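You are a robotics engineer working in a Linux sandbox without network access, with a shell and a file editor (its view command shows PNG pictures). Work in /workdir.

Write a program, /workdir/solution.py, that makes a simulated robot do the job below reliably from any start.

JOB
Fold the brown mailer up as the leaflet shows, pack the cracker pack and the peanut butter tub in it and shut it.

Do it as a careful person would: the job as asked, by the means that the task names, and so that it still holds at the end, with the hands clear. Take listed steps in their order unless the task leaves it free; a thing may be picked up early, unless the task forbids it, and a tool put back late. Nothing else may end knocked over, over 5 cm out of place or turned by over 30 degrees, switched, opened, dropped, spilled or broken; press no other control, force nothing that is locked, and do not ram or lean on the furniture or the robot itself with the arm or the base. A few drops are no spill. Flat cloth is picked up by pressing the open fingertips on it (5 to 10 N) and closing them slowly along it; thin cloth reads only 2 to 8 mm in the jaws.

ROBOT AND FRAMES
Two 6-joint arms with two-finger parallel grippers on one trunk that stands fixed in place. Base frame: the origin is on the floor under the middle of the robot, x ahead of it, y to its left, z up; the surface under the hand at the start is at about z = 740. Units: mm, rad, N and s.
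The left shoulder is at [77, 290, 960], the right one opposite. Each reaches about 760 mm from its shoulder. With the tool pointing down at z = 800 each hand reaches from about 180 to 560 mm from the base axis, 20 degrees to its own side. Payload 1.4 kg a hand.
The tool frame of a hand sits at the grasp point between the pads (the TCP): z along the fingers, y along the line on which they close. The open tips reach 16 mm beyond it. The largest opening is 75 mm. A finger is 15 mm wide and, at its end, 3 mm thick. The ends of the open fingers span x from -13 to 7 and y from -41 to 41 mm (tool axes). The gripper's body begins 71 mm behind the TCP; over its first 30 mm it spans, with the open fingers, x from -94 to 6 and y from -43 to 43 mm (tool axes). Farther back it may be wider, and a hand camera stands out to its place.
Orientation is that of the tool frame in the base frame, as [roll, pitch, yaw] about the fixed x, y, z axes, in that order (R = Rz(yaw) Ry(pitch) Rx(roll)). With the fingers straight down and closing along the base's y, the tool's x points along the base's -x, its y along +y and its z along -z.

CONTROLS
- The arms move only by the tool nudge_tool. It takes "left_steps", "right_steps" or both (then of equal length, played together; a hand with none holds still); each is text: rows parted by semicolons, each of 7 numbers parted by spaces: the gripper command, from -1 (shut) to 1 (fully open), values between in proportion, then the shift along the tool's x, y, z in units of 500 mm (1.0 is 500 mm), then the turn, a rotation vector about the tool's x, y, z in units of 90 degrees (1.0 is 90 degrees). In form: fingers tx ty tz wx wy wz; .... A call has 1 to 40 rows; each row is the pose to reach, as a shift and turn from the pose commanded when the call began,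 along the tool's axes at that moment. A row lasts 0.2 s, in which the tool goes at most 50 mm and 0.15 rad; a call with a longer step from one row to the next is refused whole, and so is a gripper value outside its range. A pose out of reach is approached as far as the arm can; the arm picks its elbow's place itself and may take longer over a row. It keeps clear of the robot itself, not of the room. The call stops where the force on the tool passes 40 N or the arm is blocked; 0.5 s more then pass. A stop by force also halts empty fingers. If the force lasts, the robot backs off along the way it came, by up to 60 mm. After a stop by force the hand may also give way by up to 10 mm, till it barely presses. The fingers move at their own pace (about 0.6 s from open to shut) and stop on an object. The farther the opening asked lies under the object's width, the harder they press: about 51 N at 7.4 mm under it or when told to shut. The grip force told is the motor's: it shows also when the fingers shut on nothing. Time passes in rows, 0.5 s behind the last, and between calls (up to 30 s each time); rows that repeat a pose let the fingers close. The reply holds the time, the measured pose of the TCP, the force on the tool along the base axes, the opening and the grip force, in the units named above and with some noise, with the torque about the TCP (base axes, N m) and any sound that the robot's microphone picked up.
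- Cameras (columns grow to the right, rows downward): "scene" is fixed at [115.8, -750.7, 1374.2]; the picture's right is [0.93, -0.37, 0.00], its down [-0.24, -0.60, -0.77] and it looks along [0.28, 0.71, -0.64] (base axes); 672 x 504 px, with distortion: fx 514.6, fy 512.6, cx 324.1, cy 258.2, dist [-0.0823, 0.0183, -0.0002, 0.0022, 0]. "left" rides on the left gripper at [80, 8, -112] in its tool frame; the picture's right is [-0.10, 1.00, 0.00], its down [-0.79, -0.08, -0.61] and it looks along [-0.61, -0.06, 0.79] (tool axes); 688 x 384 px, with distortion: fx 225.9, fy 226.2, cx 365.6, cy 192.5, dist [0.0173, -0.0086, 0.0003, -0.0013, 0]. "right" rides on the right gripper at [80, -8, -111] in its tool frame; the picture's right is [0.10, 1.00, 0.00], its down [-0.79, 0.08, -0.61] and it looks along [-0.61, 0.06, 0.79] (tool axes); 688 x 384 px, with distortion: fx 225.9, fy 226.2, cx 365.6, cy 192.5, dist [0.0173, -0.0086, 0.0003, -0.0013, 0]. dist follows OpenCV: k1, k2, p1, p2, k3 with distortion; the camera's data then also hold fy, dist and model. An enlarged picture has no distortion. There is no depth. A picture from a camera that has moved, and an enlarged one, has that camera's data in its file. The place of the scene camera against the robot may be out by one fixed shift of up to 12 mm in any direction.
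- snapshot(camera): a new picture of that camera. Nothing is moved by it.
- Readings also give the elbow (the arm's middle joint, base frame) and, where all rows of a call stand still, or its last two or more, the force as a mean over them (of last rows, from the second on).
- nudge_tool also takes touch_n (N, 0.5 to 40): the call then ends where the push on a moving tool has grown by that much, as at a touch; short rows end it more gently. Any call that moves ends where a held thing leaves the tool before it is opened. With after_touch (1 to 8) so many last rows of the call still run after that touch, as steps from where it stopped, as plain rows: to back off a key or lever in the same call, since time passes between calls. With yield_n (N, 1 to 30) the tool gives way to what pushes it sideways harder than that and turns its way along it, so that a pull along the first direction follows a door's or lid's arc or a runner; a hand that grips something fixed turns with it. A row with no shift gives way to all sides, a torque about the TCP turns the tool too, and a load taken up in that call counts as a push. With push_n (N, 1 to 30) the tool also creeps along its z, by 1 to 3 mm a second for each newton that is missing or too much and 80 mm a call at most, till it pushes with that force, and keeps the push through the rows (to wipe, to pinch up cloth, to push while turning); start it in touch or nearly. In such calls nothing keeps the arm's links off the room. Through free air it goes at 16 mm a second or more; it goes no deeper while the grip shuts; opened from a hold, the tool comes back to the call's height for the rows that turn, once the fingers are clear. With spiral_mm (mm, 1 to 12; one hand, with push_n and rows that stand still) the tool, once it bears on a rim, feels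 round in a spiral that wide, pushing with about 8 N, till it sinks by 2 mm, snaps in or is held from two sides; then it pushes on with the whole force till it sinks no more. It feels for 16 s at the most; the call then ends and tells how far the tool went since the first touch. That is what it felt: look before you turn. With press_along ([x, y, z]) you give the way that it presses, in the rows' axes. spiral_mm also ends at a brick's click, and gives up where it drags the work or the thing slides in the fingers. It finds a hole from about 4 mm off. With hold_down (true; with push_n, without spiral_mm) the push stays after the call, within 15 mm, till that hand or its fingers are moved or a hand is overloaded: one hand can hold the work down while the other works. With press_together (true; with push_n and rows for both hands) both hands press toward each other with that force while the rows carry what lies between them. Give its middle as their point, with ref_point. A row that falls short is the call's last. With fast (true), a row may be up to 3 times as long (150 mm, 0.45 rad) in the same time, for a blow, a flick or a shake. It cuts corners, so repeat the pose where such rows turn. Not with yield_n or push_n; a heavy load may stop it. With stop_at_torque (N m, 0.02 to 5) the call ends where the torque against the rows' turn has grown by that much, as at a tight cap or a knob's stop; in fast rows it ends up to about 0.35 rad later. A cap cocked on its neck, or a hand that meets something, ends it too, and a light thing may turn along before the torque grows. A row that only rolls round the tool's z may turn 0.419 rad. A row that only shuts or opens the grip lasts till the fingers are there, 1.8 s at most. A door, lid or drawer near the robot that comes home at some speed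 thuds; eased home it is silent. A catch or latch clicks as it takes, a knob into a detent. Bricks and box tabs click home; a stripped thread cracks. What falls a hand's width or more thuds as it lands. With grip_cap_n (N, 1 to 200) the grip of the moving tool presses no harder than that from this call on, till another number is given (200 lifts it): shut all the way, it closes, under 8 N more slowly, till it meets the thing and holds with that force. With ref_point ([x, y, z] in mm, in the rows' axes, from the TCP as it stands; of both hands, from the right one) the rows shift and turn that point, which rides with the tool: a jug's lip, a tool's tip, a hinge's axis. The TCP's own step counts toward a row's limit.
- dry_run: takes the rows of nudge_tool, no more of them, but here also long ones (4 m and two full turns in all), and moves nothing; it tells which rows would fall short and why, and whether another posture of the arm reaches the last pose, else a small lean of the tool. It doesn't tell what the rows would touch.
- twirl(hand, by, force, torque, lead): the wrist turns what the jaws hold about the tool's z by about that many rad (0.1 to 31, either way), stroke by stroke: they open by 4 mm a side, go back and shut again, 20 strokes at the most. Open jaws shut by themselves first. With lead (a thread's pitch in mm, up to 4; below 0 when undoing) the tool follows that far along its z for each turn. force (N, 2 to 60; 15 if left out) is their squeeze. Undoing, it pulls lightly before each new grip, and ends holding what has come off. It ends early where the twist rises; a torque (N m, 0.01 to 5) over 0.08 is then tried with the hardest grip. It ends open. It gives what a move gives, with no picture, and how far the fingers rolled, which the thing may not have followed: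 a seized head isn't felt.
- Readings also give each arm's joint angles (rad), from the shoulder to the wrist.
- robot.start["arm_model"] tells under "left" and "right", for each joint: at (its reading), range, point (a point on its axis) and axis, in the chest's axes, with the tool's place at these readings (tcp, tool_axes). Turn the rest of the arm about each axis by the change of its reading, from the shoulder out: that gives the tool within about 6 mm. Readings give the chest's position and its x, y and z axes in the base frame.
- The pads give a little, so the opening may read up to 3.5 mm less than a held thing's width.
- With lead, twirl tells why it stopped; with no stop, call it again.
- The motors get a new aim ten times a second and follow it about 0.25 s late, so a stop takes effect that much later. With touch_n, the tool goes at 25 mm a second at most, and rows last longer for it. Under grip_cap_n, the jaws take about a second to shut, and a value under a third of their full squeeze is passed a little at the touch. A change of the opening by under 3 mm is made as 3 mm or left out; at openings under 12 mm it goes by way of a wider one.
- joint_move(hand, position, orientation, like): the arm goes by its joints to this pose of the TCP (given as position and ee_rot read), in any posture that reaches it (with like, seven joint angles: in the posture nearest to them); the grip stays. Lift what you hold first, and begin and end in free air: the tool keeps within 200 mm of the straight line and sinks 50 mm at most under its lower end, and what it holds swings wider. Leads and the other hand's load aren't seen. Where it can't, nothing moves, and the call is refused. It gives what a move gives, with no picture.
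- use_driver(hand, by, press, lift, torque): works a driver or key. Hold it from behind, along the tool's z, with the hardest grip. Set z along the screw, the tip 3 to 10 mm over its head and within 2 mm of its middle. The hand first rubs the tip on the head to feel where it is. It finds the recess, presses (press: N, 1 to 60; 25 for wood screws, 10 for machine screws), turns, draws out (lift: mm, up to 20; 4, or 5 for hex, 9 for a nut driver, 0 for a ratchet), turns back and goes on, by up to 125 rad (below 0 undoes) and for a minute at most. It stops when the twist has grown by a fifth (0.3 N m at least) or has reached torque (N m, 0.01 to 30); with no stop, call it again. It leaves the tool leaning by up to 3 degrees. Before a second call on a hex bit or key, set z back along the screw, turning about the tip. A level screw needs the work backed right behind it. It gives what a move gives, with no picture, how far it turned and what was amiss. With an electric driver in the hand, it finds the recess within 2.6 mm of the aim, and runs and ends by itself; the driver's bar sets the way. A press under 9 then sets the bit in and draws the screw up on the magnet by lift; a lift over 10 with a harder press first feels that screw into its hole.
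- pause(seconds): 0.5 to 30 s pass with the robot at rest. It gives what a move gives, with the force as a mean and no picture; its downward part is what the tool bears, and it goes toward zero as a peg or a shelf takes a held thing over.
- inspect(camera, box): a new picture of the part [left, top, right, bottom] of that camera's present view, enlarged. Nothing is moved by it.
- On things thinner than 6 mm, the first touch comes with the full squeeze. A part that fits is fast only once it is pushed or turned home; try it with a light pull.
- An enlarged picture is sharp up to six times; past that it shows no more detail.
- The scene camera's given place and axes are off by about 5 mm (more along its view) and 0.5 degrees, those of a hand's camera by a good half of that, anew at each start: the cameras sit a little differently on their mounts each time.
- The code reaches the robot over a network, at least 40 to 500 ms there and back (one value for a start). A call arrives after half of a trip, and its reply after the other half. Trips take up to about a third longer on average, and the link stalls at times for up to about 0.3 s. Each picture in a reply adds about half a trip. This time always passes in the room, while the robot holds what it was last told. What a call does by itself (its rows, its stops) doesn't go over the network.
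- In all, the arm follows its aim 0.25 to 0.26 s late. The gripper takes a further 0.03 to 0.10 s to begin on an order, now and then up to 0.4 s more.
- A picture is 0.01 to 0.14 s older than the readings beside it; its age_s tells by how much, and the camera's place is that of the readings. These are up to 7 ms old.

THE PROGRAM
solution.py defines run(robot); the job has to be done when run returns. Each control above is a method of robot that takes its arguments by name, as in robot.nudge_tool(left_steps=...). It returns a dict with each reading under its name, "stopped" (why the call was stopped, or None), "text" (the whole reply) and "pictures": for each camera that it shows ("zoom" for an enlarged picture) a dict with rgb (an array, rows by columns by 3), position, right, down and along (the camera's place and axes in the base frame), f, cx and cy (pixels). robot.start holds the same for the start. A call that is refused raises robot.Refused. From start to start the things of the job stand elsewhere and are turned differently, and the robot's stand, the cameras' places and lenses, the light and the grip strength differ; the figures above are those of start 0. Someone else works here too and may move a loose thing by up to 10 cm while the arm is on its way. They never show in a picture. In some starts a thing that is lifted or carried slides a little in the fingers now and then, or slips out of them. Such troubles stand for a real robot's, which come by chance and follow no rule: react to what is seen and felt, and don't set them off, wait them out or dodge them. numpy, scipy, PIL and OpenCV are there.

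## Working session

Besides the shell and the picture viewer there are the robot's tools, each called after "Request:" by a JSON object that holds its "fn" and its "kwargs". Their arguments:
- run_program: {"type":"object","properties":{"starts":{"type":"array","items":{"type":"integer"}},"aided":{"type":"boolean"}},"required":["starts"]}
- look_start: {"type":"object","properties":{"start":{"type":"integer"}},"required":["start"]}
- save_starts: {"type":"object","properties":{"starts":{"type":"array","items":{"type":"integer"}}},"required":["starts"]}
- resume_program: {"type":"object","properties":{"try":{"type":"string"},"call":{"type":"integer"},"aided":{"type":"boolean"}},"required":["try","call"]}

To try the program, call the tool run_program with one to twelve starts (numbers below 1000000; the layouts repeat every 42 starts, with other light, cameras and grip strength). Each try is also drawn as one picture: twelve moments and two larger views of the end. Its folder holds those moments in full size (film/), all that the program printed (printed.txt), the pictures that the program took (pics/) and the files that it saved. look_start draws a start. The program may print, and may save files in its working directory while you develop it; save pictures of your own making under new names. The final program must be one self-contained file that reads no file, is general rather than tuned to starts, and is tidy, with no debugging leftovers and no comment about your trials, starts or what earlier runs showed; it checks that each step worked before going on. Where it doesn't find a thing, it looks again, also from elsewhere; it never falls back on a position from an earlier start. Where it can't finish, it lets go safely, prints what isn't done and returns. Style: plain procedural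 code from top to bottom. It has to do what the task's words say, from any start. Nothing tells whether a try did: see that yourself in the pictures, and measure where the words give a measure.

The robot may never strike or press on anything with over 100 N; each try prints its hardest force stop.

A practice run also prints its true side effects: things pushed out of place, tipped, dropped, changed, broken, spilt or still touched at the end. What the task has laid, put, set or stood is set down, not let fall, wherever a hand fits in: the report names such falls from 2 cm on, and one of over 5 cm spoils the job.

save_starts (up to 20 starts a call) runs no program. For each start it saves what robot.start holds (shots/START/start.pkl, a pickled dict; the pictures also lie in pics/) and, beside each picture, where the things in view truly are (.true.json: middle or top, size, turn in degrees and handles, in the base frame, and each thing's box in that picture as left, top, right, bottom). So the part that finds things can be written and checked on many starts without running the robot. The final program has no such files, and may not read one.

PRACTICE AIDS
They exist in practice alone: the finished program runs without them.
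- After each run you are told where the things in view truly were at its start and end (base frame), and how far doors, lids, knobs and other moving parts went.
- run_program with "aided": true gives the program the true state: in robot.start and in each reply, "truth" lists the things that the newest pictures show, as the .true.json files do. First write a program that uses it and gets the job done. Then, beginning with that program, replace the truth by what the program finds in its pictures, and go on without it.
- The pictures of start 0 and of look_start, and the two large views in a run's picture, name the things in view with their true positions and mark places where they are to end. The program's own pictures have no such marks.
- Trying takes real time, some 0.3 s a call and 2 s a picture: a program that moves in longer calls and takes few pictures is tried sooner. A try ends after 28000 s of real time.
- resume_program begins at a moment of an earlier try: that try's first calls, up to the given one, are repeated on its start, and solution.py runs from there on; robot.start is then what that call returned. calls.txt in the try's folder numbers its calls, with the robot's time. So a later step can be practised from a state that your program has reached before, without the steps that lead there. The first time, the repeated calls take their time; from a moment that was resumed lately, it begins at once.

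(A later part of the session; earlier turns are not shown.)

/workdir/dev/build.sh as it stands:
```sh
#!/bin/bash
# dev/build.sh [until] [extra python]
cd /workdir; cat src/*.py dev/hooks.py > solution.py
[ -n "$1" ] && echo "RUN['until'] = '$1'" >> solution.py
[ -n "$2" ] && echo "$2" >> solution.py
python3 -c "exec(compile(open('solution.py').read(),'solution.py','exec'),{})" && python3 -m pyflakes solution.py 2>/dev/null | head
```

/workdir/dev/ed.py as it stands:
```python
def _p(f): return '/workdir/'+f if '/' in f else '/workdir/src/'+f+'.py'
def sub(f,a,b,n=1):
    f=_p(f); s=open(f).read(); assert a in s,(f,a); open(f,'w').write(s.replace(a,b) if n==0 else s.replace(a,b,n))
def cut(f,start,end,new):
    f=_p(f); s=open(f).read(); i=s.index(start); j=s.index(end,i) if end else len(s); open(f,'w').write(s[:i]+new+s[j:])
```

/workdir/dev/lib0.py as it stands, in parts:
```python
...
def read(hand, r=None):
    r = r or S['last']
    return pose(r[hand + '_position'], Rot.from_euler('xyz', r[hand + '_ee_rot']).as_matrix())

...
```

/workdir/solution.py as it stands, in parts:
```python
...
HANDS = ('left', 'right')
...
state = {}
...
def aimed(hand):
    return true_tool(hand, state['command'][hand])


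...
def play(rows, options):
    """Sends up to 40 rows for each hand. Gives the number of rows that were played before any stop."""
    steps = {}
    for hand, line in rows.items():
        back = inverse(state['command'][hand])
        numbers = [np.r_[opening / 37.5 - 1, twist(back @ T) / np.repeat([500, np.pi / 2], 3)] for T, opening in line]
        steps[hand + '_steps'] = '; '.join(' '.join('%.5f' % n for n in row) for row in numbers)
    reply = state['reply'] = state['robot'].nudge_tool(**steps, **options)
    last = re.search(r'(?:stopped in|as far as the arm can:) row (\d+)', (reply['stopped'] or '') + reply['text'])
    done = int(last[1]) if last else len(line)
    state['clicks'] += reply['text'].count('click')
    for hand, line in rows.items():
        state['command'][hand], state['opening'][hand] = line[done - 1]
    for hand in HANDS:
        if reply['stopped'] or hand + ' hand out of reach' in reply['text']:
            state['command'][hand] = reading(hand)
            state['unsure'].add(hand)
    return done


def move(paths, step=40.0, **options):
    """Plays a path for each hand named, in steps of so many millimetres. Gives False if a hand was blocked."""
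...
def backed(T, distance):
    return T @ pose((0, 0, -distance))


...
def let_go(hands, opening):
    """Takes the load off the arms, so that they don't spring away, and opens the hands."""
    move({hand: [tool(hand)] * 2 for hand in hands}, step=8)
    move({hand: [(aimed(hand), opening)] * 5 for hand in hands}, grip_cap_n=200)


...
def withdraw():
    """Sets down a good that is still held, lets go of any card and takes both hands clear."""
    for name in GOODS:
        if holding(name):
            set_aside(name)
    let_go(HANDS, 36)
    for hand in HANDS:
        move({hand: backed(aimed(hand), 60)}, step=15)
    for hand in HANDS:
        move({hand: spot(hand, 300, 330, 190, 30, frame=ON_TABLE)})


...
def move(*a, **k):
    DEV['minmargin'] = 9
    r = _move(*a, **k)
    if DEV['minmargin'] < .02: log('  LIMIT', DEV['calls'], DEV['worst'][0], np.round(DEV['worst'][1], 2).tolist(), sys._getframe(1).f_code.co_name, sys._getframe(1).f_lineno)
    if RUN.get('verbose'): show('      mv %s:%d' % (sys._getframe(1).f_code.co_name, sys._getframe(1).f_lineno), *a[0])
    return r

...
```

```bash
cd /workdir; python3 - <<'E'
exec(open('/workdir/dev/ed.py').read())
sub('z_run', """    let_go(HANDS, 36)
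    for hand in HANDS:
        move({hand: backed(aimed(hand), 60)}, step=15)
""", """    for hand in HANDS:
        let_go([hand], min(75, state['reply'][hand + '_opening'] + 30))
        move({hand: backed(aimed(hand), 60)}, step=15)
""")
E
dev/build.sh; cat src/h_walls.py; tail -5 solution.py
```

```text
# ---------------------------------------------------------------- raising flat panels

def about_crease(T, name, degrees):
    """T carried round with a panel as that is turned on by so many degrees."""
    _, point, axis, _ = PANELS[name]
    crease = mailer_pose() @ panel_poses(state['folds'])[name] @ pose((*point, CARD / 2))
    return crease @ pose(rotation=spin(np.radians(degrees) * np.r_[axis, 0.0])) @ inverse(crease) @ T


def prise(hand, astride, name, length):
    """Lifts a flat panel: one finger presses behind its crease, the other grips its edge, and the wrist turns."""
    place = inverse(mailer_pose()) @ astride
    thumb = min((TIP + (0, 39, 0), TIP - (0, 39, 0)), key=lambda p: np.linalg.norm(carry(place, p)[:2]))
    inward = astride[:3, :3] @ (thumb - TIP) / 39
    move({hand: (raised(astride, 90), 75)})
    move({hand: raised(astride, 10)}, step=25)
    settle({hand: raised(astride, 8)}, 1.0)
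    lag = (carry(aimed(hand), TIP) - carry(tool(hand), TIP)) * (1, 1, 0)
    move({hand: [pose(lag) @ astride, pressing(hand, astride, (0, 0, -18), 0.35 * thumb + 0.65 * TIP)]}, step=5)
    leaning = pressing(hand, astride, 3 * inward - (0, 0, 18), (thumb + TIP) / 2)
    move({hand: [leaning] + [(leaning, length - 3.5)] * 2}, step=8, grip_cap_n=200)
    start = pose(carry(tool(hand), TIP) - carry(astride, TIP) + (0, 0, 2)) @ astride
    arc = [about_crease(start, name, angle) for angle in np.linspace(0, 50, 16)]
    arc = arc[:8] + [T for T in arc[8:] if joint_margin(hand, T) > 0.08]
    move({hand: [(pressing(hand, T, 3 * inward - (0, 0, 19), thumb), length - 8.5) for T in arc]}, step=6, grip_cap_n=12)
    set_grip(hand, 75)
    move({hand: [tool(hand), raised(arc[-2], 22), raised(arc[6], 60), raised(astride, 100)]}, step=15)


def push_over(hand, at, crease, length, start, stiffness, newtons, dwell):
    """Takes a raised panel by its edge with the pad of one finger and folds it flat onto its neighbour.

    at(s, z, opening) is the hand's pose with that finger s out from the mailer's middle and z high;
    stiffness is the force at the edge for each degree that the crease is strained.
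    """
    inward = carry(at(0, 0, 0), TIP) - carry(at(1, 0, 0), TIP)

    def pad_at(s, z, opening, force=(0, 0)):
        return pressing(hand, at(s, z, opening), force[0] * inward - (0, 0, force[1])), opening

    overlap = min(15, length * np.sin(np.radians(start)) - 6)
    path = []
    for degrees in np.r_[np.linspace(start, 90, 8), 105, 120, 135, 150, 165, 176]:
        spring = stiffness * min(degrees - start, 11 + 0.4 * degrees) * (1 if degrees <= 90 else 1.3)
        force = polar(spring, degrees - 90) + polar(np.interp(degrees, (35, 70), (3.5, 0)), degrees)
        s, z = polar(length, degrees) + (1, -overlap) if degrees <= 90 else polar(length - 16, degrees) + (0, 3)
        path.append(pad_at(crease + s, z, np.interp(degrees, (25, 75), (75, 32)), force))
    s, z = polar(length, start) + (crease + 9, -overlap)
    move({hand: [pad_at(s, 95, 75), pad_at(s, z + 12, 75)]}, step=25)
    move({hand: at(s, z, 75)}, step=7)
    settle({hand: at(s, z, 75)})
    flat = crease - length + 16
    away = [pad_at(flat, 8, 32), pad_at(flat + 12, 40, 32), pad_at(crease + 8, 60, 50), pad_at(crease + 14, 100, 50)]
    move({hand: path + [pad_at(flat + 4, 5, 32, (0, newtons))] * dwell + away}, step=7)


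def prise_up(hand, astride, name, length, least):
    """Prises a flat panel till it stays high enough for a finger to get hold of."""
    for _ in range(5):
        keep_station()
        if fold(name) > least:
            return
        prise(hand, astride(), name, length)
        measure({name: (0, 48)})
    if fold(name) <= 11:
        raise Failure('the %s panel could not be lifted' % name)


def fold_back_ear(hand):
    """Folds a back ear right over onto its wall, from where it springs back to upright."""
    name, holder = hand + ' back ear', other(hand)
    lean = np.interp(state['station'], (330, 410), (18, 26))

    def at(s, z, opening):
        return spot(hand, 95, *((s, z) - polar(opening / 2, -10)), 0, 10, lean)

    for attempt in range(3):
        prise_up(hand, lambda: spot(hand, 92, 135, 2.5, 0, 2.2, lean), name, 61.5, 13 + 5 * attempt)
        hold = spot(holder, 95, 40, CARD, 0, 15, lean)
        move({holder: raised(hold, 100)})
        press_down({holder: hold}, 18)
        push_over(hand, at, 105, 61.5, fold(name), 0.03, 4, 1 + 3 * attempt)
        lift_off([holder], 100)
        measure({name: (0, 111)})
        if fold(name) > 83:
            return
    raise Failure('the %s does not stay up' % name)


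# ---------------------------------------------------------------- the front wall and its ears

def fold_front_wall():
    """Folds the front wall right over onto the floor, from where it springs back to upright."""
    def at(s, z, opening):
        return spot('right', opening / 2 - s, 65, z, 90, 25)

    for attempt in range(3):
        prise_up('right', lambda: spot('right', -99.5, 50, 2, 90, 8, 2.2), 'front', 68, 18.5 + 2 * attempt)
        hold = spot('left', 30, 55, CARD, 90, 25)
        move({'left': raised(hold, 110), 'right': spot('right', -100, 90, 110, 90, 20)})
        press_down({'left': hold}, 25)
        push_over('right', at, 66.5, 68, min(fold('front'), 85), 0.085, 18, 10 + 10 * attempt)
        lift_off(['left'], 110)
        measure({'front': (9, 111), 'left front ear': (-69, 9), 'right front ear': (-69, 9)})
        if fold('front') > 86:
            state['station'] = min(state['station'], STATION)
            return
    raise Failure('the front wall does not stay up')


def on_front_wall(hand, w):
    return spot(hand, -72.5, w, 42, 90, 27, 8)


def hold_front_wall(hand):
    grasp = on_front_wall(hand, 63)
    move({hand: [(raised(grasp, 60), 40), raised(grasp, 35)]})
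    move({hand: grasp}, step=15)
    set_grip(hand, 0)
    move({hand: pressing(hand, tool(hand), (0, 0, -10))}, step=8)


def ear_jaws(hand, degrees, z=38):
    """One finger behind a front ear that stands at this angle, the other in front of the wall."""
    w, u = polar(42, degrees) + (105, -72) + polar(6, degrees - 90)
    front = min(u, -86)
    return spot(hand, (u + front) / 2, w, z, 90, 27, 4), u - front


def fold_front_ear(hand):
    """Sweeps a front ear round with one finger and squeezes it against the wall, which the other hand holds."""
    name, holder = hand + ' front ear', other(hand)
    for attempt in range(3):
        keep_station()
        start, shut = fold(name) - 22, on_front_wall(hand, 64)
        hold_front_wall(holder)
        move({hand: [ear_jaws(hand, start, 100), ear_jaws(hand, start, 75)]}, step=30)
        move({hand: [ear_jaws(hand, degrees) for degrees in np.linspace(start, 165, 12)]}, step=8)
        move({hand: [(shut, 20)] + [(shut, 0)] * (3 + 3 * attempt) + [(shut, 22)] * 2
              + [ear_jaws(hand, degrees) for degrees in (165, 150, 130, 110, 90, 70)] + [ear_jaws(hand, 70, 100)]}, step=12)
        move({holder: pressing(holder, about_crease(tool(holder), 'front', 7.5), (0, 0, -10))}, step=4)
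        let_go([holder], 36)
        lift_off([holder], 60)
        measure({'front': (60, 102), name: (-60, 111)})
        if fold(name) > 83:
            return
    raise Failure('the %s does not stay in' % name)


# ---------------------------------------------------------------- the back wall

def ear_grip():
    """The u and z at which the back ears are pinched."""
    return polar(54, fold('back') + 46) + (66.5, 1.5)


def least_lean():
    """The farther out the back ears are, the more the hands have to lean to reach them."""
    return np.interp(mailer_place()[0] + ear_grip()[0], (388, 476, 515, 540), (-14, -3, 6, 14))


def take_back_ears(hands, lean):
    u, z = ear_grip()
    grasps = {hand: spot(hand, u, 105, z, lean=lean) for hand in hands}
    move({hand: (within_reach(hand, raised(T, 60)), 36) for hand, T in grasps.items()})
    move({hand: [within_reach(hand, raised(T, 35)), T] for hand, T in grasps.items()}, step=15)
    settle(grasps)
    return shut_on_card(hands)


def leave_back_ears(hands):
    let_go(hands, 36)
    move({hand: [backed(tool(hand), 45), pose((0, 20 * SIDE[hand], 30)) @ backed(tool(hand), 60)]
          for hand in hands}, step=20)


def turn_back_wall(hands, degrees, goal):
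    """Turns the wall by the ears that are held and, as the lid leaves the table, draws the mailer to goal.

    Pressing down keeps the floor on the table, but it opposes the turn until the grip has passed over the crease.
    """
    start, paths = mailer_place(), {hand: [] for hand in hands}
    for share in np.linspace(0, 1, 9):
        angle, (x, y, heading) = fold('back') + share * (degrees - fold('back')), start + share ** 2 * (goal - start)
        drawn = pose((x, y, TABLE), turn('z', heading)) @ inverse(mailer_pose())
        force = (0, 0, -np.interp(angle, (35, 60, 80), (2, 6, 15)) / len(hands))
        for hand in hands:
            paths[hand].append(pressing(hand, drawn @ about_crease(tool(hand), 'back', angle - fold('back')), force))
    move(paths, step=6)
    state['folds'] = {'lid': -5.0, 'flap': 0.0, **state['folds'], 'back': degrees}
    state['x'][BLOCK['mailer']] = goal
    loosen(np.linalg.norm(goal - start) / 8, np.linalg.norm(goal - start) / 25)


def hold_back_wall():
    """Leaves the left hand holding the back wall just short of upright and the mailer down."""
    for _ in range(3):
        keep_station()
        lean = least_lean()
        if take_back_ears(HANDS, lean):
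            state['station'] = STATION
            turn_back_wall(HANDS, min(62, fold('back') + 50 - lean), np.array([STATION, 0, 0]))
            leave_back_ears(['left'])
            measure({'back': (15, 75)}, ['left'])
            if fold('back') > 38 and take_back_ears(['left'], max(fold('back') - 55, least_lean())):
                break
        leave_back_ears(HANDS)
        measure({'back': (0, 45)})
    else:
        raise Failure('the back wall could not be raised')
    leave_back_ears(['right'])
    stand_back(['right'])
    for _ in range(4):
        turn_back_wall(['left'], 87.3, mailer_place())
        measure({'back': (70, 100)}, ['right'])
        if 85.5 < fold('back') < 88.5:
            return
    if not 82 < fold('back') < 91:
        raise Failure('the back wall could not be held upright')


def make_room_in_front():
    """Too near the robot for work on the front wall: the back wall is raised first, and the mailer drawn out by it.

    The floor is held down while the wall is eased back, or the lid would swing the mailer over.
    """
    if state['station'] < STATION - 12:
        hold_back_wall()
        pause(6)
        hold = spot('right', -40, 45, CARD, 90, 20)
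        move({'right': raised(hold, 110)})
        press_down({'right': hold}, 10)
        turn_back_wall(['left'], 54, mailer_place())
        leave_back_ears(['left'])
        lift_off(['right'], 110)
        measure({'back': (24, 60)})
QUIET = ('measure', 'measure_lid', 'look', 'survey', 'shut_on_card')
for _n in re.findall(r'^def (\w+)\(', open(__file__ if '__file__' in globals() else '/workdir/solution.py').read().split('# =====')[0], re.M):
    if _n.startswith(('find_', 'survey', 'clear_', 'square_', 'fold_', 'make_room', 'hold_', 'roll_', 'change_', 'leave_', 'measure', 'pack_', 'bend_', 'shut_', 'prise', 'push_over', 'slide_',
                      'take_back', 'turn_back', 'lift_back', 'raise_', 'break_', 'seat_', 'pick_up', 'put_down', 'lower_', 'squeeze_', 'sweep_', 'press_lid', 'press_top', 'pinch', 'tuck_', 'draw_to', 'lay_in', 'set_aside', 'keep_tray')) and _n != 'prise_up':
        wrap(_n, _n not in QUIET and not _n.startswith('find_'))
```

Request:
{"fn": "run_program", "kwargs": {"starts": [62,63,64,65,66,67,68,69,70,71], "aided": true}}

```text
start 62: the program ran to its end; ended at 878 s after 425 calls; force stops 0; side effects: none; picture: runs/109_start62/film.png
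truly, at the start (base frame, mm): brown mailer middle [342.0, 27.0, 741.0], turned -78.0 degrees; cracker pack middle [420.0, -458.0, 749.0], turned 109.0 degrees; brown mailer inside top [346.0, 28.0, 743.0], turned -78.0 degrees; peanut butter tub middle [423.0, 290.0, 752.0], turned -93.0 degrees; brown mailer right front ear middle [272.0, -125.0, 741.0], turned to -0.0 degrees (shut 90.0, open 0.0); brown mailer left outer wall middle [313.0, 167.0, 741.0], turned to 0.0 degrees (shut 90.0, open 0.0); brown mailer right outer wall middle [371.0, -113.0, 741.0], turned to 0.0 degrees (shut 90.0, open 0.0); brown mailer right wall top middle [379.0, -150.0, 741.0], turned to 0.0 degrees (shut 90.0, open 0.0); brown mailer left wall top middle [306.0, 204.0, 741.0], turned to 0.0 degrees (shut 90.0, open 0.0); brown mailer right inner wall middle [386.0, -186.0, 741.0], turned to 0.0 degrees (shut 90.0, open 0.0); brown mailer left front ear middle [217.0, 139.0, 741.0], turned to -0.0 degrees (shut 90.0, open 0.0); brown mailer left back ear middle [413.0, 180.0, 741.0], turned to 0.0 degrees (shut 90.0, open 0.0); brown mailer front wall middle [244.0, 7.0, 741.0], turned to 0.0 degrees (shut 90.0, open 0.0); brown mailer left inner wall middle [298.0, 241.0, 741.0], turned to 0.0 degrees (shut 90.0, open 0.0); brown mailer back wall middle [441.0, 48.0, 741.0], turned to -0.0 degrees (shut 90.0, open 0.0); brown mailer right back ear middle [467.0, -85.0, 741.0], turned to 0.0 degrees (shut 90.0, open 0.0)
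truly, at the end (base frame, mm): brown mailer left wall top middle [403.0, 121.0, 810.0], turned to 92.0 degrees (shut 90.0, open 0.0); brown mailer left outer wall middle [403.0, 125.0, 776.0], turned to 89.6 degrees (shut 90.0, open 0.0); brown mailer left inner wall middle [403.0, 118.0, 776.0], turned to 87.4 degrees (shut 90.0, open 0.0); brown mailer left lid wing middle [402.0, 111.0, 782.0], turned to 94.2 degrees (shut 90.0, open 0.0); brown mailer right wall top middle [392.0, -89.0, 811.0], turned to 86.4 degrees (shut 90.0, open 0.0); brown mailer right outer wall middle [392.0, -92.0, 776.0], turned to 89.6 degrees (shut 90.0, open 0.0); brown mailer right inner wall middle [392.0, -85.0, 777.0], turned to 93.0 degrees (shut 90.0, open 0.0); brown mailer lid middle [398.0, 16.0, 808.0], turned to 90.9 degrees (shut 90.0, open 0.0); brown mailer front wall middle [330.0, 20.0, 776.0], turned to 89.2 degrees (shut 90.0, open 0.0); brown mailer tuck flap middle [333.0, 20.0, 775.0], turned to 88.7 degrees (shut 90.0, open 0.0); brown mailer back wall middle [463.0, 13.0, 776.0], turned to 91.1 degrees (shut 90.0, open 0.0)
truly, parts that move: brown mailer right front ear turns from 90 (shut) to 0 (open) degrees: -0 at the start, -42.3 to 166.4 on the way, 89.6 at the end; brown mailer left outer wall turns from 90 (shut) to 0 (open) degrees: 0 at the start, 0 to 90.4 on the way, 89.6 at the end; brown mailer right outer wall turns from 90 (shut) to 0 (open) degrees: 0 at the start, 0 to 90.4 on the way, 89.6 at the end; brown mailer right wall top turns from 90 (shut) to 0 (open) degrees: 0 at the start, 0 to 98.6 on the way, 86.4 at the end; brown mailer left wall top turns from 90 (shut) to 0 (open) degrees: 0 at the start, 0 to 98.5 on the way, 92 at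 the end; brown mailer right inner wall turns from 90 (shut) to 0 (open) degrees: 0 at the start, -0.1 to 110.4 on the way, 93 at the end; brown mailer left front ear turns from 90 (shut) to 0 (open) degrees: -0 at the start, -42.3 to 161.6 on the way, 89.6 at the end; brown mailer left back ear turns from 90 (shut) to 0 (open) degrees: 0 at the start, 0 to 137.9 on the way, 89.6 at the end
The mailer is folded, packed and shut.

start 63: the program ran to its end; ended at 930 s after 423 calls; force stops 0; side effects: none; picture: runs/109_start63/film.png
truly, at the start (base frame, mm): brown mailer middle [370.0, 36.0, 741.0], turned -58.0 degrees; cracker pack middle [448.0, -319.0, 749.0], turned 39.0 degrees; brown mailer inside top [373.0, 38.0, 743.0], turned -58.0 degrees; peanut butter tub middle [407.0, 302.0, 752.0], turned -111.0 degrees; brown mailer right front ear middle [357.0, -131.0, 741.0], turned to -0.0 degrees (shut 90.0, open 0.0); brown mailer front wall middle [284.0, -17.0, 741.0], turned to 0.0 degrees (shut 90.0, open 0.0); brown mailer right outer wall middle [446.0, -85.0, 741.0], turned to 0.0 degrees (shut 90.0, open 0.0); brown mailer right wall top middle [466.0, -117.0, 741.0], turned to 0.0 degrees (shut 90.0, open 0.0); brown mailer right inner wall middle [486.0, -149.0, 741.0], turned to 0.0 degrees (shut 90.0, open 0.0); brown mailer right back ear middle [526.0, -25.0, 741.0], turned to 0.0 degrees (shut 90.0, open 0.0); brown mailer left front ear middle [214.0, 98.0, 741.0], turned to -0.0 degrees (shut 90.0, open 0.0); brown mailer back wall middle [456.0, 90.0, 741.0], turned to -0.0 degrees (shut 90.0, open 0.0); brown mailer left outer wall middle [294.0, 157.0, 741.0], turned to 0.0 degrees (shut 90.0, open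 0.0); brown mailer left wall top middle [274.0, 189.0, 741.0], turned to 0.0 degrees (shut 90.0, open 0.0); brown mailer left back ear middle [383.0, 204.0, 741.0], turned to 0.0 degrees (shut 90.0, open 0.0); brown mailer right lid wing middle [606.0, 39.0, 741.0], turned to 0.0 degrees (shut 90.0, open 0.0)
truly, at the end (base frame, mm): brown mailer left wall top middle [373.0, 112.0, 811.0], turned to 86.5 degrees (shut 90.0, open 0.0); brown mailer right wall top middle [363.0, -99.0, 811.0], turned to 85.7 degrees (shut 90.0, open 0.0); brown mailer left outer wall middle [373.0, 115.0, 776.0], turned to 89.6 degrees (shut 90.0, open 0.0); brown mailer left inner wall middle [373.0, 108.0, 777.0], turned to 92.9 degrees (shut 90.0, open 0.0); brown mailer left lid wing middle [372.0, 103.0, 782.0], turned to 90.2 degrees (shut 90.0, open 0.0); brown mailer right outer wall middle [363.0, -102.0, 776.0], turned to 89.6 degrees (shut 90.0, open 0.0); brown mailer right inner wall middle [363.0, -95.0, 777.0], turned to 93.7 degrees (shut 90.0, open 0.0); brown mailer right lid wing middle [363.0, -91.0, 782.0], turned to 89.2 degrees (shut 90.0, open 0.0); brown mailer lid middle [368.0, 6.0, 808.0], turned to 90.9 degrees (shut 90.0, open 0.0); brown mailer front wall middle [301.0, 10.0, 776.0], turned to 89.2 degrees (shut 90.0, open 0.0); brown mailer tuck flap middle [304.0, 9.0, 775.0], turned to 88.7 degrees (shut 90.0, open 0.0); brown mailer back wall middle [433.0, 3.0, 776.0], turned to 91.1 degrees (shut 90.0, open 0.0); orange t-shirt middle [365.0, -728.0, 768.0], its own corners (two of the hem, then the upper outer ends) [[367.0, -684.0, 742.0], [355.0, -754.0, 741.0], [431.0, -705.0, 751.0], [395.0, -654.0, 741.0]], the middle of its top edge [399.0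, -672.0, 754.0], 19% lying open
truly, parts that move: brown mailer right front ear turns from 90 (shut) to 0 (open) degrees: -0 at the start, -41.7 to 163.6 on the way, 89.6 at the end; brown mailer front wall turns from 90 (shut) to 0 (open) degrees: 0 at the start, 0 to 149.6 on the way, 89.2 at the end; brown mailer right outer wall turns from 90 (shut) to 0 (open) degrees: 0 at the start, 0 to 90.4 on the way, 89.6 at the end; brown mailer right wall top turns from 90 (shut) to 0 (open) degrees: 0 at the start, 0 to 99.4 on the way, 85.7 at the end; brown mailer right inner wall turns from 90 (shut) to 0 (open) degrees: 0 at the start, -0.1 to 112 on the way, 93.7 at the end; brown mailer right back ear turns from 90 (shut) to 0 (open) degrees: 0 at the start, 0 to 165.3 on the way, 89.6 at the end; brown mailer left front ear turns from 90 (shut) to 0 (open) degrees: -0 at the start, -41.7 to 166.2 on the way, 89.6 at the end; brown mailer back wall turns from 90 (shut) to 0 (open) degrees: -0 at the start, -0.1 to 91.1 on the way, 91.1 at the end
The mailer is folded, packed and shut.

start 64: the program ran to its end; ended at 865 s after 391 calls; force stops 0; side effects: none; picture: runs/109_start64/film.png
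truly, at the start (base frame, mm): brown mailer middle [406.0, 96.0, 741.0], turned -76.0 degrees; cracker pack middle [515.0, -301.0, 749.0], turned 33.0 degrees; brown mailer inside top [410.0, 97.0, 743.0], turned -76.0 degrees; peanut butter tub middle [499.0, 359.0, 752.0], turned -101.0 degrees; brown mailer right front ear middle [344.0, -60.0, 741.0], turned to -0.0 degrees (shut 90.0, open 0.0); brown mailer right wall top middle [452.0, -80.0, 741.0], turned to 0.0 degrees (shut 90.0, open 0.0); brown mailer right inner wall middle [461.0, -116.0, 741.0], turned to 0.0 degrees (shut 90.0, open 0.0); brown mailer right outer wall middle [442.0, -43.0, 741.0], turned to 0.0 degrees (shut 90.0, open 0.0); brown mailer front wall middle [309.0, 70.0, 741.0], turned to 0.0 degrees (shut 90.0, open 0.0); brown mailer right back ear middle [537.0, -10.0, 741.0], turned to 0.0 degrees (shut 90.0, open 0.0); brown mailer left inner wall middle [352.0, 307.0, 741.0], turned to 0.0 degrees (shut 90.0, open 0.0); brown mailer back wall middle [504.0, 121.0, 741.0], turned to -0.0 degrees (shut 90.0, open 0.0); brown mailer left wall top middle [361.0, 271.0, 741.0], turned to 0.0 degrees (shut 90.0, open 0.0); brown mailer left front ear middle [276.0, 201.0, 741.0], turned to -0.0 degrees (shut 90.0, open 0.0); brown mailer left outer wall middle [371.0, 234.0, 741.0], turned to 0.0 degrees (shut 90.0, open 0.0); brown mailer right lid wing middle [632.0, 27.0, 741.0], turned to 0.0 degrees (shut 90.0, open 0.0)
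truly, at the end (base frame, mm): brown mailer left wall top middle [382.0, 125.0, 810.0], turned to 91.6 degrees (shut 90.0, open 0.0); brown mailer left outer wall middle [382.0, 128.0, 776.0], turned to 89.6 degrees (shut 90.0, open 0.0); brown mailer left lid wing middle [382.0, 117.0, 782.0], turned to 90.3 degrees (shut 90.0, open 0.0); brown mailer left inner wall middle [382.0, 121.0, 776.0], turned to 87.8 degrees (shut 90.0, open 0.0); brown mailer right wall top middle [385.0, -85.0, 811.0], turned to 87.4 degrees (shut 90.0, open 0.0); brown mailer right outer wall middle [385.0, -89.0, 776.0], turned to 89.6 degrees (shut 90.0, open 0.0); brown mailer right inner wall middle [385.0, -81.0, 777.0], turned to 92.0 degrees (shut 90.0, open 0.0); brown mailer lid middle [384.0, 20.0, 808.0], turned to 90.9 degrees (shut 90.0, open 0.0); brown mailer front wall middle [316.0, 19.0, 776.0], turned to 89.2 degrees (shut 90.0, open 0.0); brown mailer tuck flap middle [319.0, 19.0, 775.0], turned to 88.7 degrees (shut 90.0, open 0.0); brown mailer back wall middle [449.0, 21.0, 776.0], turned to 91.1 degrees (shut 90.0, open 0.0); orange t-shirt middle [415.0, -678.0, 768.0], its own corners (two of the hem, then the upper outer ends) [[417.0, -634.0, 742.0], [405.0, -704.0, 741.0], [481.0, -655.0, 751.0], [445.0, -604.0, 741.0]], the middle of its top edge [449.0, -622.0, 754.0], 19% lying open
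truly, parts that move: brown mailer right front ear turns from 90 (shut) to 0 (open) degrees: -0 at the start, -41.3 to 164.7 on the way, 89.6 at the end; brown mailer right wall top turns from 90 (shut) to 0 (open) degrees: 0 at the start, 0 to 98.4 on the way, 87.4 at the end; brown mailer right inner wall turns from 90 (shut) to 0 (open) degrees: 0 at the start, -0.1 to 110.5 on the way, 92 at the end; brown mailer right outer wall turns from 90 (shut) to 0 (open) degrees: 0 at the start, -0.1 to 90.5 on the way, 89.6 at the end; brown mailer front wall turns from 90 (shut) to 0 (open) degrees: 0 at the start, 0 to 148.9 on the way, 89.2 at the end; brown mailer right back ear turns from 90 (shut) to 0 (open) degrees: 0 at the start, 0 to 170.4 on the way, 89.6 at the end; brown mailer left inner wall turns from 90 (shut) to 0 (open) degrees: 0 at the start, -0.1 to 99.4 on the way, 87.8 at the end; brown mailer back wall turns from 90 (shut) to 0 (open) degrees: -0 at the start, -0.1 to 91.1 on the way, 91.1 at the end
The mailer is folded, packed and shut.

start 65: the program ran to its end; ended at 844 s after 394 calls; force stops 1, the hardest at 40 N; side effects: none; picture: runs/109_start65/film.png
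truly, at the start (base frame, mm): brown mailer middle [372.0, -4.0, 741.0], turned -95.0 degrees; cracker pack middle [381.0, -361.0, 749.0], turned 22.0 degrees; brown mailer inside top [376.0, -4.0, 743.0], turned -95.0 degrees; peanut butter tub middle [411.0, 334.0, 752.0], turned -86.0 degrees; brown mailer right wall top middle [356.0, -184.0, 741.0], turned to 0.0 degrees (shut 90.0, open 0.0); brown mailer right inner wall middle [352.0, -221.0, 741.0], turned to 0.0 degrees (shut 90.0, open 0.0); brown mailer right outer wall middle [359.0, -147.0, 741.0], turned to 0.0 degrees (shut 90.0, open 0.0); brown mailer right front ear middle [260.0, -130.0, 741.0], turned to -0.0 degrees (shut 90.0, open 0.0); brown mailer right back ear middle [459.0, -147.0, 741.0], turned to 0.0 degrees (shut 90.0, open 0.0); brown mailer front wall middle [271.0, 5.0, 741.0], turned to 0.0 degrees (shut 90.0, open 0.0); brown mailer back wall middle [472.0, -13.0, 741.0], turned to -0.0 degrees (shut 90.0, open 0.0); brown mailer right lid wing middle [562.0, -144.0, 741.0], turned to 0.0 degrees (shut 90.0, open 0.0); brown mailer left inner wall middle [391.0, 213.0, 741.0], turned to 0.0 degrees (shut 90.0, open 0.0); brown mailer lid middle [571.0, -22.0, 741.0], turned to 0.0 degrees (shut 90.0, open 0.0); brown mailer left wall top middle [388.0, 176.0, 741.0], turned to 0.0 degrees (shut 90.0, open 0.0); brown mailer left front ear middle [284.0, 139.0, 741.0], turned to -0.0 degrees (shut 90.0, open 0.0)
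truly, at the end (base frame, mm): brown mailer middle [383.0, 11.0, 741.0], turned -91.0 degrees; brown mailer left wall top middle [385.0, 116.0, 811.0], turned to 86.2 degrees (shut 90.0, open 0.0); brown mailer left outer wall middle [385.0, 119.0, 776.0], turned to 89.6 degrees (shut 90.0, open 0.0); brown mailer right wall top middle [382.0, -94.0, 811.0], turned to 87.5 degrees (shut 90.0, open 0.0); brown mailer left inner wall middle [385.0, 112.0, 777.0], turned to 93.2 degrees (shut 90.0, open 0.0); brown mailer left lid wing middle [385.0, 108.0, 782.0], turned to 89.5 degrees (shut 90.0, open 0.0); brown mailer right outer wall middle [382.0, -98.0, 776.0], turned to 89.6 degrees (shut 90.0, open 0.0); brown mailer right inner wall middle [382.0, -90.0, 777.0], turned to 91.9 degrees (shut 90.0, open 0.0); brown mailer lid middle [383.0, 11.0, 808.0], turned to 90.9 degrees (shut 90.0, open 0.0); brown mailer front wall middle [316.0, 12.0, 776.0], turned to 89.2 degrees (shut 90.0, open 0.0); brown mailer tuck flap middle [319.0, 12.0, 775.0], turned to 88.7 degrees (shut 90.0, open 0.0); brown mailer back wall middle [449.0, 10.0, 776.0], turned to 91.1 degrees (shut 90.0, open 0.0); orange t-shirt middle [315.0, -728.0, 768.0], its own corners (two of the hem, then the upper outer ends) [[317.0, -684.0, 742.0], [305.0, -754.0, 741.0], [381.0, -705.0, 751.0], [345.0, -654.0, 741.0]], the middle of its top edge [349.0, -672.0, 754.0], 19% lying open
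truly, parts that move: brown mailer right wall top turns from 90 (shut) to 0 (open) degrees: 0 at the start, 0 to 99.6 on the way, 87.5 at the end; brown mailer right inner wall turns from 90 (shut) to 0 (open) degrees: 0 at the start, -0.1 to 109.4 on the way, 91.9 at the end; brown mailer right outer wall turns from 90 (shut) to 0 (open) degrees: 0 at the start, -0.1 to 90.4 on the way, 89.6 at the end; brown mailer right front ear turns from 90 (shut) to 0 (open) degrees: -0 at the start, -54.7 to 166.7 on the way, 89.6 at the end; brown mailer right back ear turns from 90 (shut) to 0 (open) degrees: 0 at the start, 0 to 163.1 on the way, 89.6 at the end; brown mailer front wall turns from 90 (shut) to 0 (open) degrees: 0 at the start, 0 to 155.2 on the way, 89.2 at the end; brown mailer back wall turns from 90 (shut) to 0 (open) degrees: -0 at the start, -0.5 to 91.1 on the way, 91.1 at the end; brown mailer right lid wing turns from 90 (shut) to 0 (open) degrees: 0 at the start, 0 to 155 on the way, 89.2 at the end
The mailer is folded, packed and shut.

start 66: the program ran to its end; ended at 865 s after 414 calls; force stops 0; side effects: none; picture: runs/109_start66/film.png
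truly, at the start (base frame, mm): brown mailer middle [290.0, 126.0, 741.0], turned -78.0 degrees; cracker pack middle [301.0, -310.0, 749.0], turned -162.0 degrees; brown mailer inside top [294.0, 127.0, 743.0], turned -78.0 degrees; peanut butter tub middle [405.0, 385.0, 752.0], turned -81.0 degrees; brown mailer right wall top middle [326.0, -51.0, 741.0], turned to 0.0 degrees (shut 90.0, open 0.0); brown mailer left outer wall middle [261.0, 267.0, 741.0], turned to 0.0 degrees (shut 90.0, open 0.0); brown mailer right front ear middle [219.0, -26.0, 741.0], turned to -0.0 degrees (shut 90.0, open 0.0); brown mailer right outer wall middle [318.0, -14.0, 741.0], turned to 0.0 degrees (shut 90.0, open 0.0); brown mailer left back ear middle [361.0, 279.0, 741.0], turned to 0.0 degrees (shut 90.0, open 0.0); brown mailer left wall top middle [254.0, 304.0, 741.0], turned to 0.0 degrees (shut 90.0, open 0.0); brown mailer right inner wall middle [333.0, -87.0, 741.0], turned to 0.0 degrees (shut 90.0, open 0.0); brown mailer left inner wall middle [246.0, 340.0, 741.0], turned to 0.0 degrees (shut 90.0, open 0.0); brown mailer left front ear middle [165.0, 239.0, 741.0], turned to -0.0 degrees (shut 90.0, open 0.0); brown mailer right back ear middle [414.0, 14.0, 741.0], turned to 0.0 degrees (shut 90.0, open 0.0); brown mailer left lid wing middle [463.0, 287.0, 741.0], turned to 0.0 degrees (shut 90.0, open 0.0); brown mailer back wall middle [389.0, 147.0, 741.0], turned to -0.0 degrees (shut 90.0, open 0.0)
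truly, at the end (base frame, mm): brown mailer left wall top middle [382.0, 121.0, 811.0], turned to 89.7 degrees (shut 90.0, open 0.0); brown mailer right wall top middle [376.0, -90.0, 811.0], turned to 88.1 degrees (shut 90.0, open 0.0); brown mailer left outer wall middle [382.0, 124.0, 776.0], turned to 89.6 degrees (shut 90.0, open 0.0); brown mailer right outer wall middle [376.0, -93.0, 776.0], turned to 89.6 degrees (shut 90.0, open 0.0); brown mailer left lid wing middle [381.0, 113.0, 782.0], turned to 89.2 degrees (shut 90.0, open 0.0); brown mailer left inner wall middle [381.0, 117.0, 777.0], turned to 89.7 degrees (shut 90.0, open 0.0); brown mailer right inner wall middle [376.0, -86.0, 777.0], turned to 91.3 degrees (shut 90.0, open 0.0); brown mailer lid middle [379.0, 16.0, 808.0], turned to 90.9 degrees (shut 90.0, open 0.0); brown mailer front wall middle [312.0, 17.0, 776.0], turned to 89.2 degrees (shut 90.0, open 0.0); brown mailer tuck flap middle [315.0, 17.0, 775.0], turned to 88.7 degrees (shut 90.0, open 0.0); brown mailer back wall middle [444.0, 14.0, 776.0], turned to 91.1 degrees (shut 90.0, open 0.0); orange t-shirt middle [315.0, -678.0, 768.0], its own corners (two of the hem, then the upper outer ends) [[317.0, -634.0, 742.0], [305.0, -704.0, 741.0], [381.0, -655.0, 751.0], [345.0, -604.0, 741.0]], the middle of its top edge [349.0, -622.0, 754.0], 19% lying open
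truly, parts that move: brown mailer right wall top turns from 90 (shut) to 0 (open) degrees: 0 at the start, 0 to 98.6 on the way, 88.1 at the end; brown mailer left outer wall turns from 90 (shut) to 0 (open) degrees: 0 at the start, 0 to 90.4 on the way, 89.6 at the end; brown mailer right front ear turns from 90 (shut) to 0 (open) degrees: -0 at the start, -41.7 to 163.8 on the way, 89.6 at the end; brown mailer right outer wall turns from 90 (shut) to 0 (open) degrees: 0 at the start, 0 to 90.4 on the way, 89.6 at the end; brown mailer left back ear turns from 90 (shut) to 0 (open) degrees: 0 at the start, 0 to 125.3 on the way, 89.6 at the end; brown mailer left wall top turns from 90 (shut) to 0 (open) degrees: 0 at the start, 0 to 98.4 on the way, 89.7 at the end; brown mailer right inner wall turns from 90 (shut) to 0 (open) degrees: 0 at the start, -0.1 to 109.7 on the way, 91.3 at the end; brown mailer left inner wall turns from 90 (shut) to 0 (open) degrees: 0 at the start, -0.1 to 110 on the way, 89.7 at the end
The mailer is folded, packed and shut.

start 67: the program ran to its end; ended at 816 s after 389 calls; force stops 0; side effects: none; picture: runs/109_start67/film.png
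truly, at the start (base frame, mm): brown mailer middle [409.0, -68.0, 741.0], turned -57.0 degrees; cracker pack middle [458.0, -486.0, 749.0], turned -157.0 degrees; brown mailer inside top [413.0, -65.0, 743.0], turned -57.0 degrees; peanut butter tub middle [466.0, 280.0, 752.0], turned -72.0 degrees; brown mailer right front ear middle [400.0, -235.0, 741.0], turned to -0.0 degrees (shut 90.0, open 0.0); brown mailer front wall middle [325.0, -123.0, 741.0], turned to 0.0 degrees (shut 90.0, open 0.0); brown mailer left inner wall middle [289.0, 114.0, 741.0], turned to 0.0 degrees (shut 90.0, open 0.0); brown mailer left wall top middle [310.0, 83.0, 741.0], turned to 0.0 degrees (shut 90.0, open 0.0); brown mailer left outer wall middle [331.0, 52.0, 741.0], turned to 0.0 degrees (shut 90.0, open 0.0); brown mailer left front ear middle [252.0, -10.0, 741.0], turned to -0.0 degrees (shut 90.0, open 0.0); brown mailer right outer wall middle [488.0, -187.0, 741.0], turned to 0.0 degrees (shut 90.0, open 0.0); brown mailer right wall top middle [509.0, -219.0, 741.0], turned to 0.0 degrees (shut 90.0, open 0.0); brown mailer left back ear middle [418.0, 100.0, 741.0], turned to 0.0 degrees (shut 90.0, open 0.0); brown mailer right inner wall middle [529.0, -250.0, 741.0], turned to 0.0 degrees (shut 90.0, open 0.0); brown mailer right back ear middle [567.0, -125.0, 741.0], turned to 0.0 degrees (shut 90.0, open 0.0); brown mailer back wall middle [494.0, -12.0, 741.0], turned to -0.0 degrees (shut 90.0, open 0.0)
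truly, at the end (base frame, mm): brown mailer middle [383.0, 7.0, 741.0], turned -92.0 degrees; brown mailer left wall top middle [387.0, 112.0, 810.0], turned to 91.0 degrees (shut 90.0, open 0.0); brown mailer left outer wall middle [387.0, 116.0, 776.0], turned to 89.6 degrees (shut 90.0, open 0.0); brown mailer right wall top middle [379.0, -98.0, 811.0], turned to 88.9 degrees (shut 90.0, open 0.0); brown mailer left inner wall middle [387.0, 108.0, 776.0], turned to 88.4 degrees (shut 90.0, open 0.0); brown mailer left lid wing middle [387.0, 102.0, 782.0], turned to 94.2 degrees (shut 90.0, open 0.0); brown mailer right outer wall middle [379.0, -101.0, 776.0], turned to 89.6 degrees (shut 90.0, open 0.0); brown mailer right inner wall middle [379.0, -94.0, 777.0], turned to 90.5 degrees (shut 90.0, open 0.0); brown mailer lid middle [383.0, 7.0, 808.0], turned to 90.9 degrees (shut 90.0, open 0.0); brown mailer front wall middle [316.0, 10.0, 776.0], turned to 89.2 degrees (shut 90.0, open 0.0); brown mailer tuck flap middle [319.0, 10.0, 775.0], turned to 88.7 degrees (shut 90.0, open 0.0); brown mailer back wall middle [449.0, 5.0, 776.0], turned to 91.1 degrees (shut 90.0, open 0.0)
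truly, parts that move: brown mailer right front ear turns from 90 (shut) to 0 (open) degrees: -0 at the start, -41.5 to 165.3 on the way, 89.6 at the end; brown mailer front wall turns from 90 (shut) to 0 (open) degrees: 0 at the start, 0 to 149.6 on the way, 89.2 at the end; brown mailer left inner wall turns from 90 (shut) to 0 (open) degrees: 0 at the start, -0.1 to 99 on the way, 88.4 at the end; brown mailer left wall top turns from 90 (shut) to 0 (open) degrees: 0 at the start, 0 to 98.6 on the way, 91 at the end; brown mailer left outer wall turns from 90 (shut) to 0 (open) degrees: 0 at the start, 0 to 90.4 on the way, 89.6 at the end; brown mailer left front ear turns from 90 (shut) to 0 (open) degrees: -0 at the start, -41.5 to 167.9 on the way, 89.6 at the end; brown mailer right outer wall turns from 90 (shut) to 0 (open) degrees: 0 at the start, 0 to 90.4 on the way, 89.6 at the end; brown mailer right wall top turns from 90 (shut) to 0 (open) degrees: 0 at the start, 0 to 98.4 on the way, 88.9 at the end
The mailer is folded, packed and shut.

start 68: the program ran to its end; ended at 945 s after 438 calls; force stops 1, the hardest at 40 N; side effects: none; picture: runs/109_start68/film.png
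truly, at the start (base frame, mm): brown mailer middle [323.0, -94.0, 741.0], turned -128.0 degrees; cracker pack middle [365.0, -403.0, 749.0], turned -3.0 degrees; brown mailer inside top [326.0, -97.0, 743.0], turned -128.0 degrees; peanut butter tub middle [365.0, 288.0, 752.0], turned -62.0 degrees; brown mailer right back ear middle [319.0, -262.0, 741.0], turned to 0.0 degrees (shut 90.0, open 0.0); brown mailer left front ear middle [327.0, 73.0, 741.0], turned to -0.0 degrees (shut 90.0, open 0.0); brown mailer front wall middle [243.0, -33.0, 741.0], turned to 0.0 degrees (shut 90.0, open 0.0); brown mailer right outer wall middle [236.0, -208.0, 741.0], turned to 0.0 degrees (shut 90.0, open 0.0); brown mailer right wall top middle [213.0, -238.0, 741.0], turned to 0.0 degrees (shut 90.0, open 0.0); brown mailer right inner wall middle [190.0, -267.0, 741.0], turned to 0.0 degrees (shut 90.0, open 0.0); brown mailer right lid wing middle [407.0, -315.0, 741.0], turned to 0.0 degrees (shut 90.0, open 0.0); brown mailer left outer wall middle [410.0, 19.0, 741.0], turned to 0.0 degrees (shut 90.0, open 0.0); brown mailer back wall middle [403.0, -156.0, 741.0], turned to -0.0 degrees (shut 90.0, open 0.0); brown mailer left wall top middle [433.0, 49.0, 741.0], turned to 0.0 degrees (shut 90.0, open 0.0); brown mailer right front ear middle [162.0, -140.0, 741.0], turned to -0.0 degrees (shut 90.0, open 0.0); brown mailer left inner wall middle [456.0, 78.0, 741.0], turned to 0.0 degrees (shut 90.0, open 0.0)
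truly, at the end (base frame, mm): brown mailer left wall top middle [400.0, 116.0, 811.0], turned to 84.6 degrees (shut 90.0, open 0.0); brown mailer left outer wall middle [400.0, 119.0, 776.0], turned to 89.6 degrees (shut 90.0, open 0.0); brown mailer left inner wall middle [400.0, 112.0, 777.0], turned to 94.8 degrees (shut 90.0, open 0.0); brown mailer left lid wing middle [400.0, 106.0, 782.0], turned to 94.0 degrees (shut 90.0, open 0.0); brown mailer right wall top middle [387.0, -94.0, 811.0], turned to 89.7 degrees (shut 90.0, open 0.0); brown mailer right outer wall middle [387.0, -97.0, 776.0], turned to 89.6 degrees (shut 90.0, open 0.0); brown mailer right inner wall middle [387.0, -90.0, 777.0], turned to 89.7 degrees (shut 90.0, open 0.0); brown mailer front wall middle [327.0, 15.0, 776.0], turned to 89.2 degrees (shut 90.0, open 0.0); brown mailer lid middle [394.0, 11.0, 808.0], turned to 90.9 degrees (shut 90.0, open 0.0); brown mailer tuck flap middle [330.0, 15.0, 775.0], turned to 88.7 degrees (shut 90.0, open 0.0); brown mailer back wall middle [459.0, 7.0, 776.0], turned to 91.1 degrees (shut 90.0, open 0.0)
truly, parts that move: brown mailer right back ear turns from 90 (shut) to 0 (open) degrees: 0 at the start, -0.1 to 137 on the way, 89.6 at the end; brown mailer left front ear turns from 90 (shut) to 0 (open) degrees: -0 at the start, -42 to 165.5 on the way, 89.6 at the end; brown mailer front wall turns from 90 (shut) to 0 (open) degrees: 0 at the start, 0 to 150.9 on the way, 89.2 at the end; brown mailer right outer wall turns from 90 (shut) to 0 (open) degrees: 0 at the start, 0 to 90.4 on the way, 89.6 at the end; brown mailer right wall top turns from 90 (shut) to 0 (open) degrees: 0 at the start, 0 to 99.2 on the way, 89.7 at the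 end; brown mailer right inner wall turns from 90 (shut) to 0 (open) degrees: 0 at the start, -0.1 to 110.3 on the way, 89.7 at the end; brown mailer right lid wing turns from 90 (shut) to 0 (open) degrees: 0 at the start, 0 to 164.8 on the way, 91.1 at the end; brown mailer left outer wall turns from 90 (shut) to 0 (open) degrees: 0 at the start, -0.1 to 90.4 on the way, 89.6 at the end
The mailer is folded, packed and shut.

start 69: the program ran to its end; ended at 950 s after 383 calls; force stops 0; side effects: none; picture: runs/109_start69/film.png
truly, at the start (base frame, mm): brown mailer middle [417.0, -26.0, 741.0], turned -110.0 degrees; cracker pack middle [487.0, -347.0, 749.0], turned 170.0 degrees; brown mailer inside top [421.0, -27.0, 743.0], turned -110.0 degrees; peanut butter tub middle [525.0, 307.0, 752.0], turned -88.0 degrees; brown mailer right front ear middle [277.0, -117.0, 741.0], turned to -0.0 degrees (shut 90.0, open 0.0); brown mailer right outer wall middle [367.0, -160.0, 741.0], turned to 0.0 degrees (shut 90.0, open 0.0); brown mailer right wall top middle [354.0, -195.0, 741.0], turned to 0.0 degrees (shut 90.0, open 0.0); brown mailer right inner wall middle [341.0, -230.0, 741.0], turned to 0.0 degrees (shut 90.0, open 0.0); brown mailer front wall middle [323.0, 9.0, 741.0], turned to 0.0 degrees (shut 90.0, open 0.0); brown mailer right back ear middle [464.0, -187.0, 741.0], turned to 0.0 degrees (shut 90.0, open 0.0); brown mailer back wall middle [512.0, -61.0, 741.0], turned to -0.0 degrees (shut 90.0, open 0.0); brown mailer right lid wing middle [563.0, -211.0, 741.0], turned to 0.0 degrees (shut 90.0, open 0.0); brown mailer left front ear middle [371.0, 136.0, 741.0], turned to -0.0 degrees (shut 90.0, open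 0.0); brown mailer left outer wall middle [467.0, 108.0, 741.0], turned to 0.0 degrees (shut 90.0, open 0.0); brown mailer lid middle [605.0, -96.0, 741.0], turned to 0.0 degrees (shut 90.0, open 0.0); brown mailer left back ear middle [558.0, 66.0, 741.0], turned to 0.0 degrees (shut 90.0, open 0.0)
truly, at the end (base frame, mm): brown mailer middle [395.0, -3.0, 741.0], turned -92.0 degrees; brown mailer right wall top middle [392.0, -108.0, 810.0], turned to 90.9 degrees (shut 90.0, open 0.0); brown mailer left wall top middle [398.0, 103.0, 811.0], turned to 87.5 degrees (shut 90.0, open 0.0); brown mailer right outer wall middle [392.0, -111.0, 776.0], turned to 89.6 degrees (shut 90.0, open 0.0); brown mailer left outer wall middle [399.0, 106.0, 776.0], turned to 89.6 degrees (shut 90.0, open 0.0); brown mailer right inner wall middle [392.0, -104.0, 776.0], turned to 88.5 degrees (shut 90.0, open 0.0); brown mailer left inner wall middle [398.0, 99.0, 777.0], turned to 91.9 degrees (shut 90.0, open 0.0); brown mailer left lid wing middle [398.0, 95.0, 782.0], turned to 89.2 degrees (shut 90.0, open 0.0); brown mailer lid middle [395.0, -3.0, 808.0], turned to 90.9 degrees (shut 90.0, open 0.0); brown mailer front wall middle [328.0, 0.0, 776.0], turned to 89.3 degrees (shut 90.0, open 0.0); brown mailer tuck flap middle [331.0, -1.0, 775.0], turned to 88.7 degrees (shut 90.0, open 0.0); brown mailer back wall middle [461.0, -5.0, 776.0], turned to 91.1 degrees (shut 90.0, open 0.0)
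truly, parts that move: brown mailer right front ear turns from 90 (shut) to 0 (open) degrees: -0 at the start, -43.6 to 165.3 on the way, 89.6 at the end; brown mailer right outer wall turns from 90 (shut) to 0 (open) degrees: 0 at the start, -0.1 to 90.4 on the way, 89.6 at the end; brown mailer right wall top turns from 90 (shut) to 0 (open) degrees: 0 at the start, 0 to 99.9 on the way, 90.9 at the end; brown mailer right inner wall turns from 90 (shut) to 0 (open) degrees: 0 at the start, -0.1 to 104.7 on the way, 88.5 at the end; brown mailer front wall turns from 90 (shut) to 0 (open) degrees: 0 at the start, 0 to 151.8 on the way, 89.3 at the end; brown mailer right back ear turns from 90 (shut) to 0 (open) degrees: 0 at the start, 0 to 158.2 on the way, 89.6 at the end; brown mailer back wall turns from 90 (shut) to 0 (open) degrees: -0 at the start, -0.3 to 91.1 on the way, 91.1 at the end; brown mailer right lid wing turns from 90 (shut) to 0 (open) degrees: 0 at the start, 0 to 163.4 on the way, 90.2 at the end
The mailer is folded, packed and shut.

start 70: the program ran to its end; ended at 884 s after 423 calls; force stops 0; side effects: none; picture: runs/109_start70/film.png
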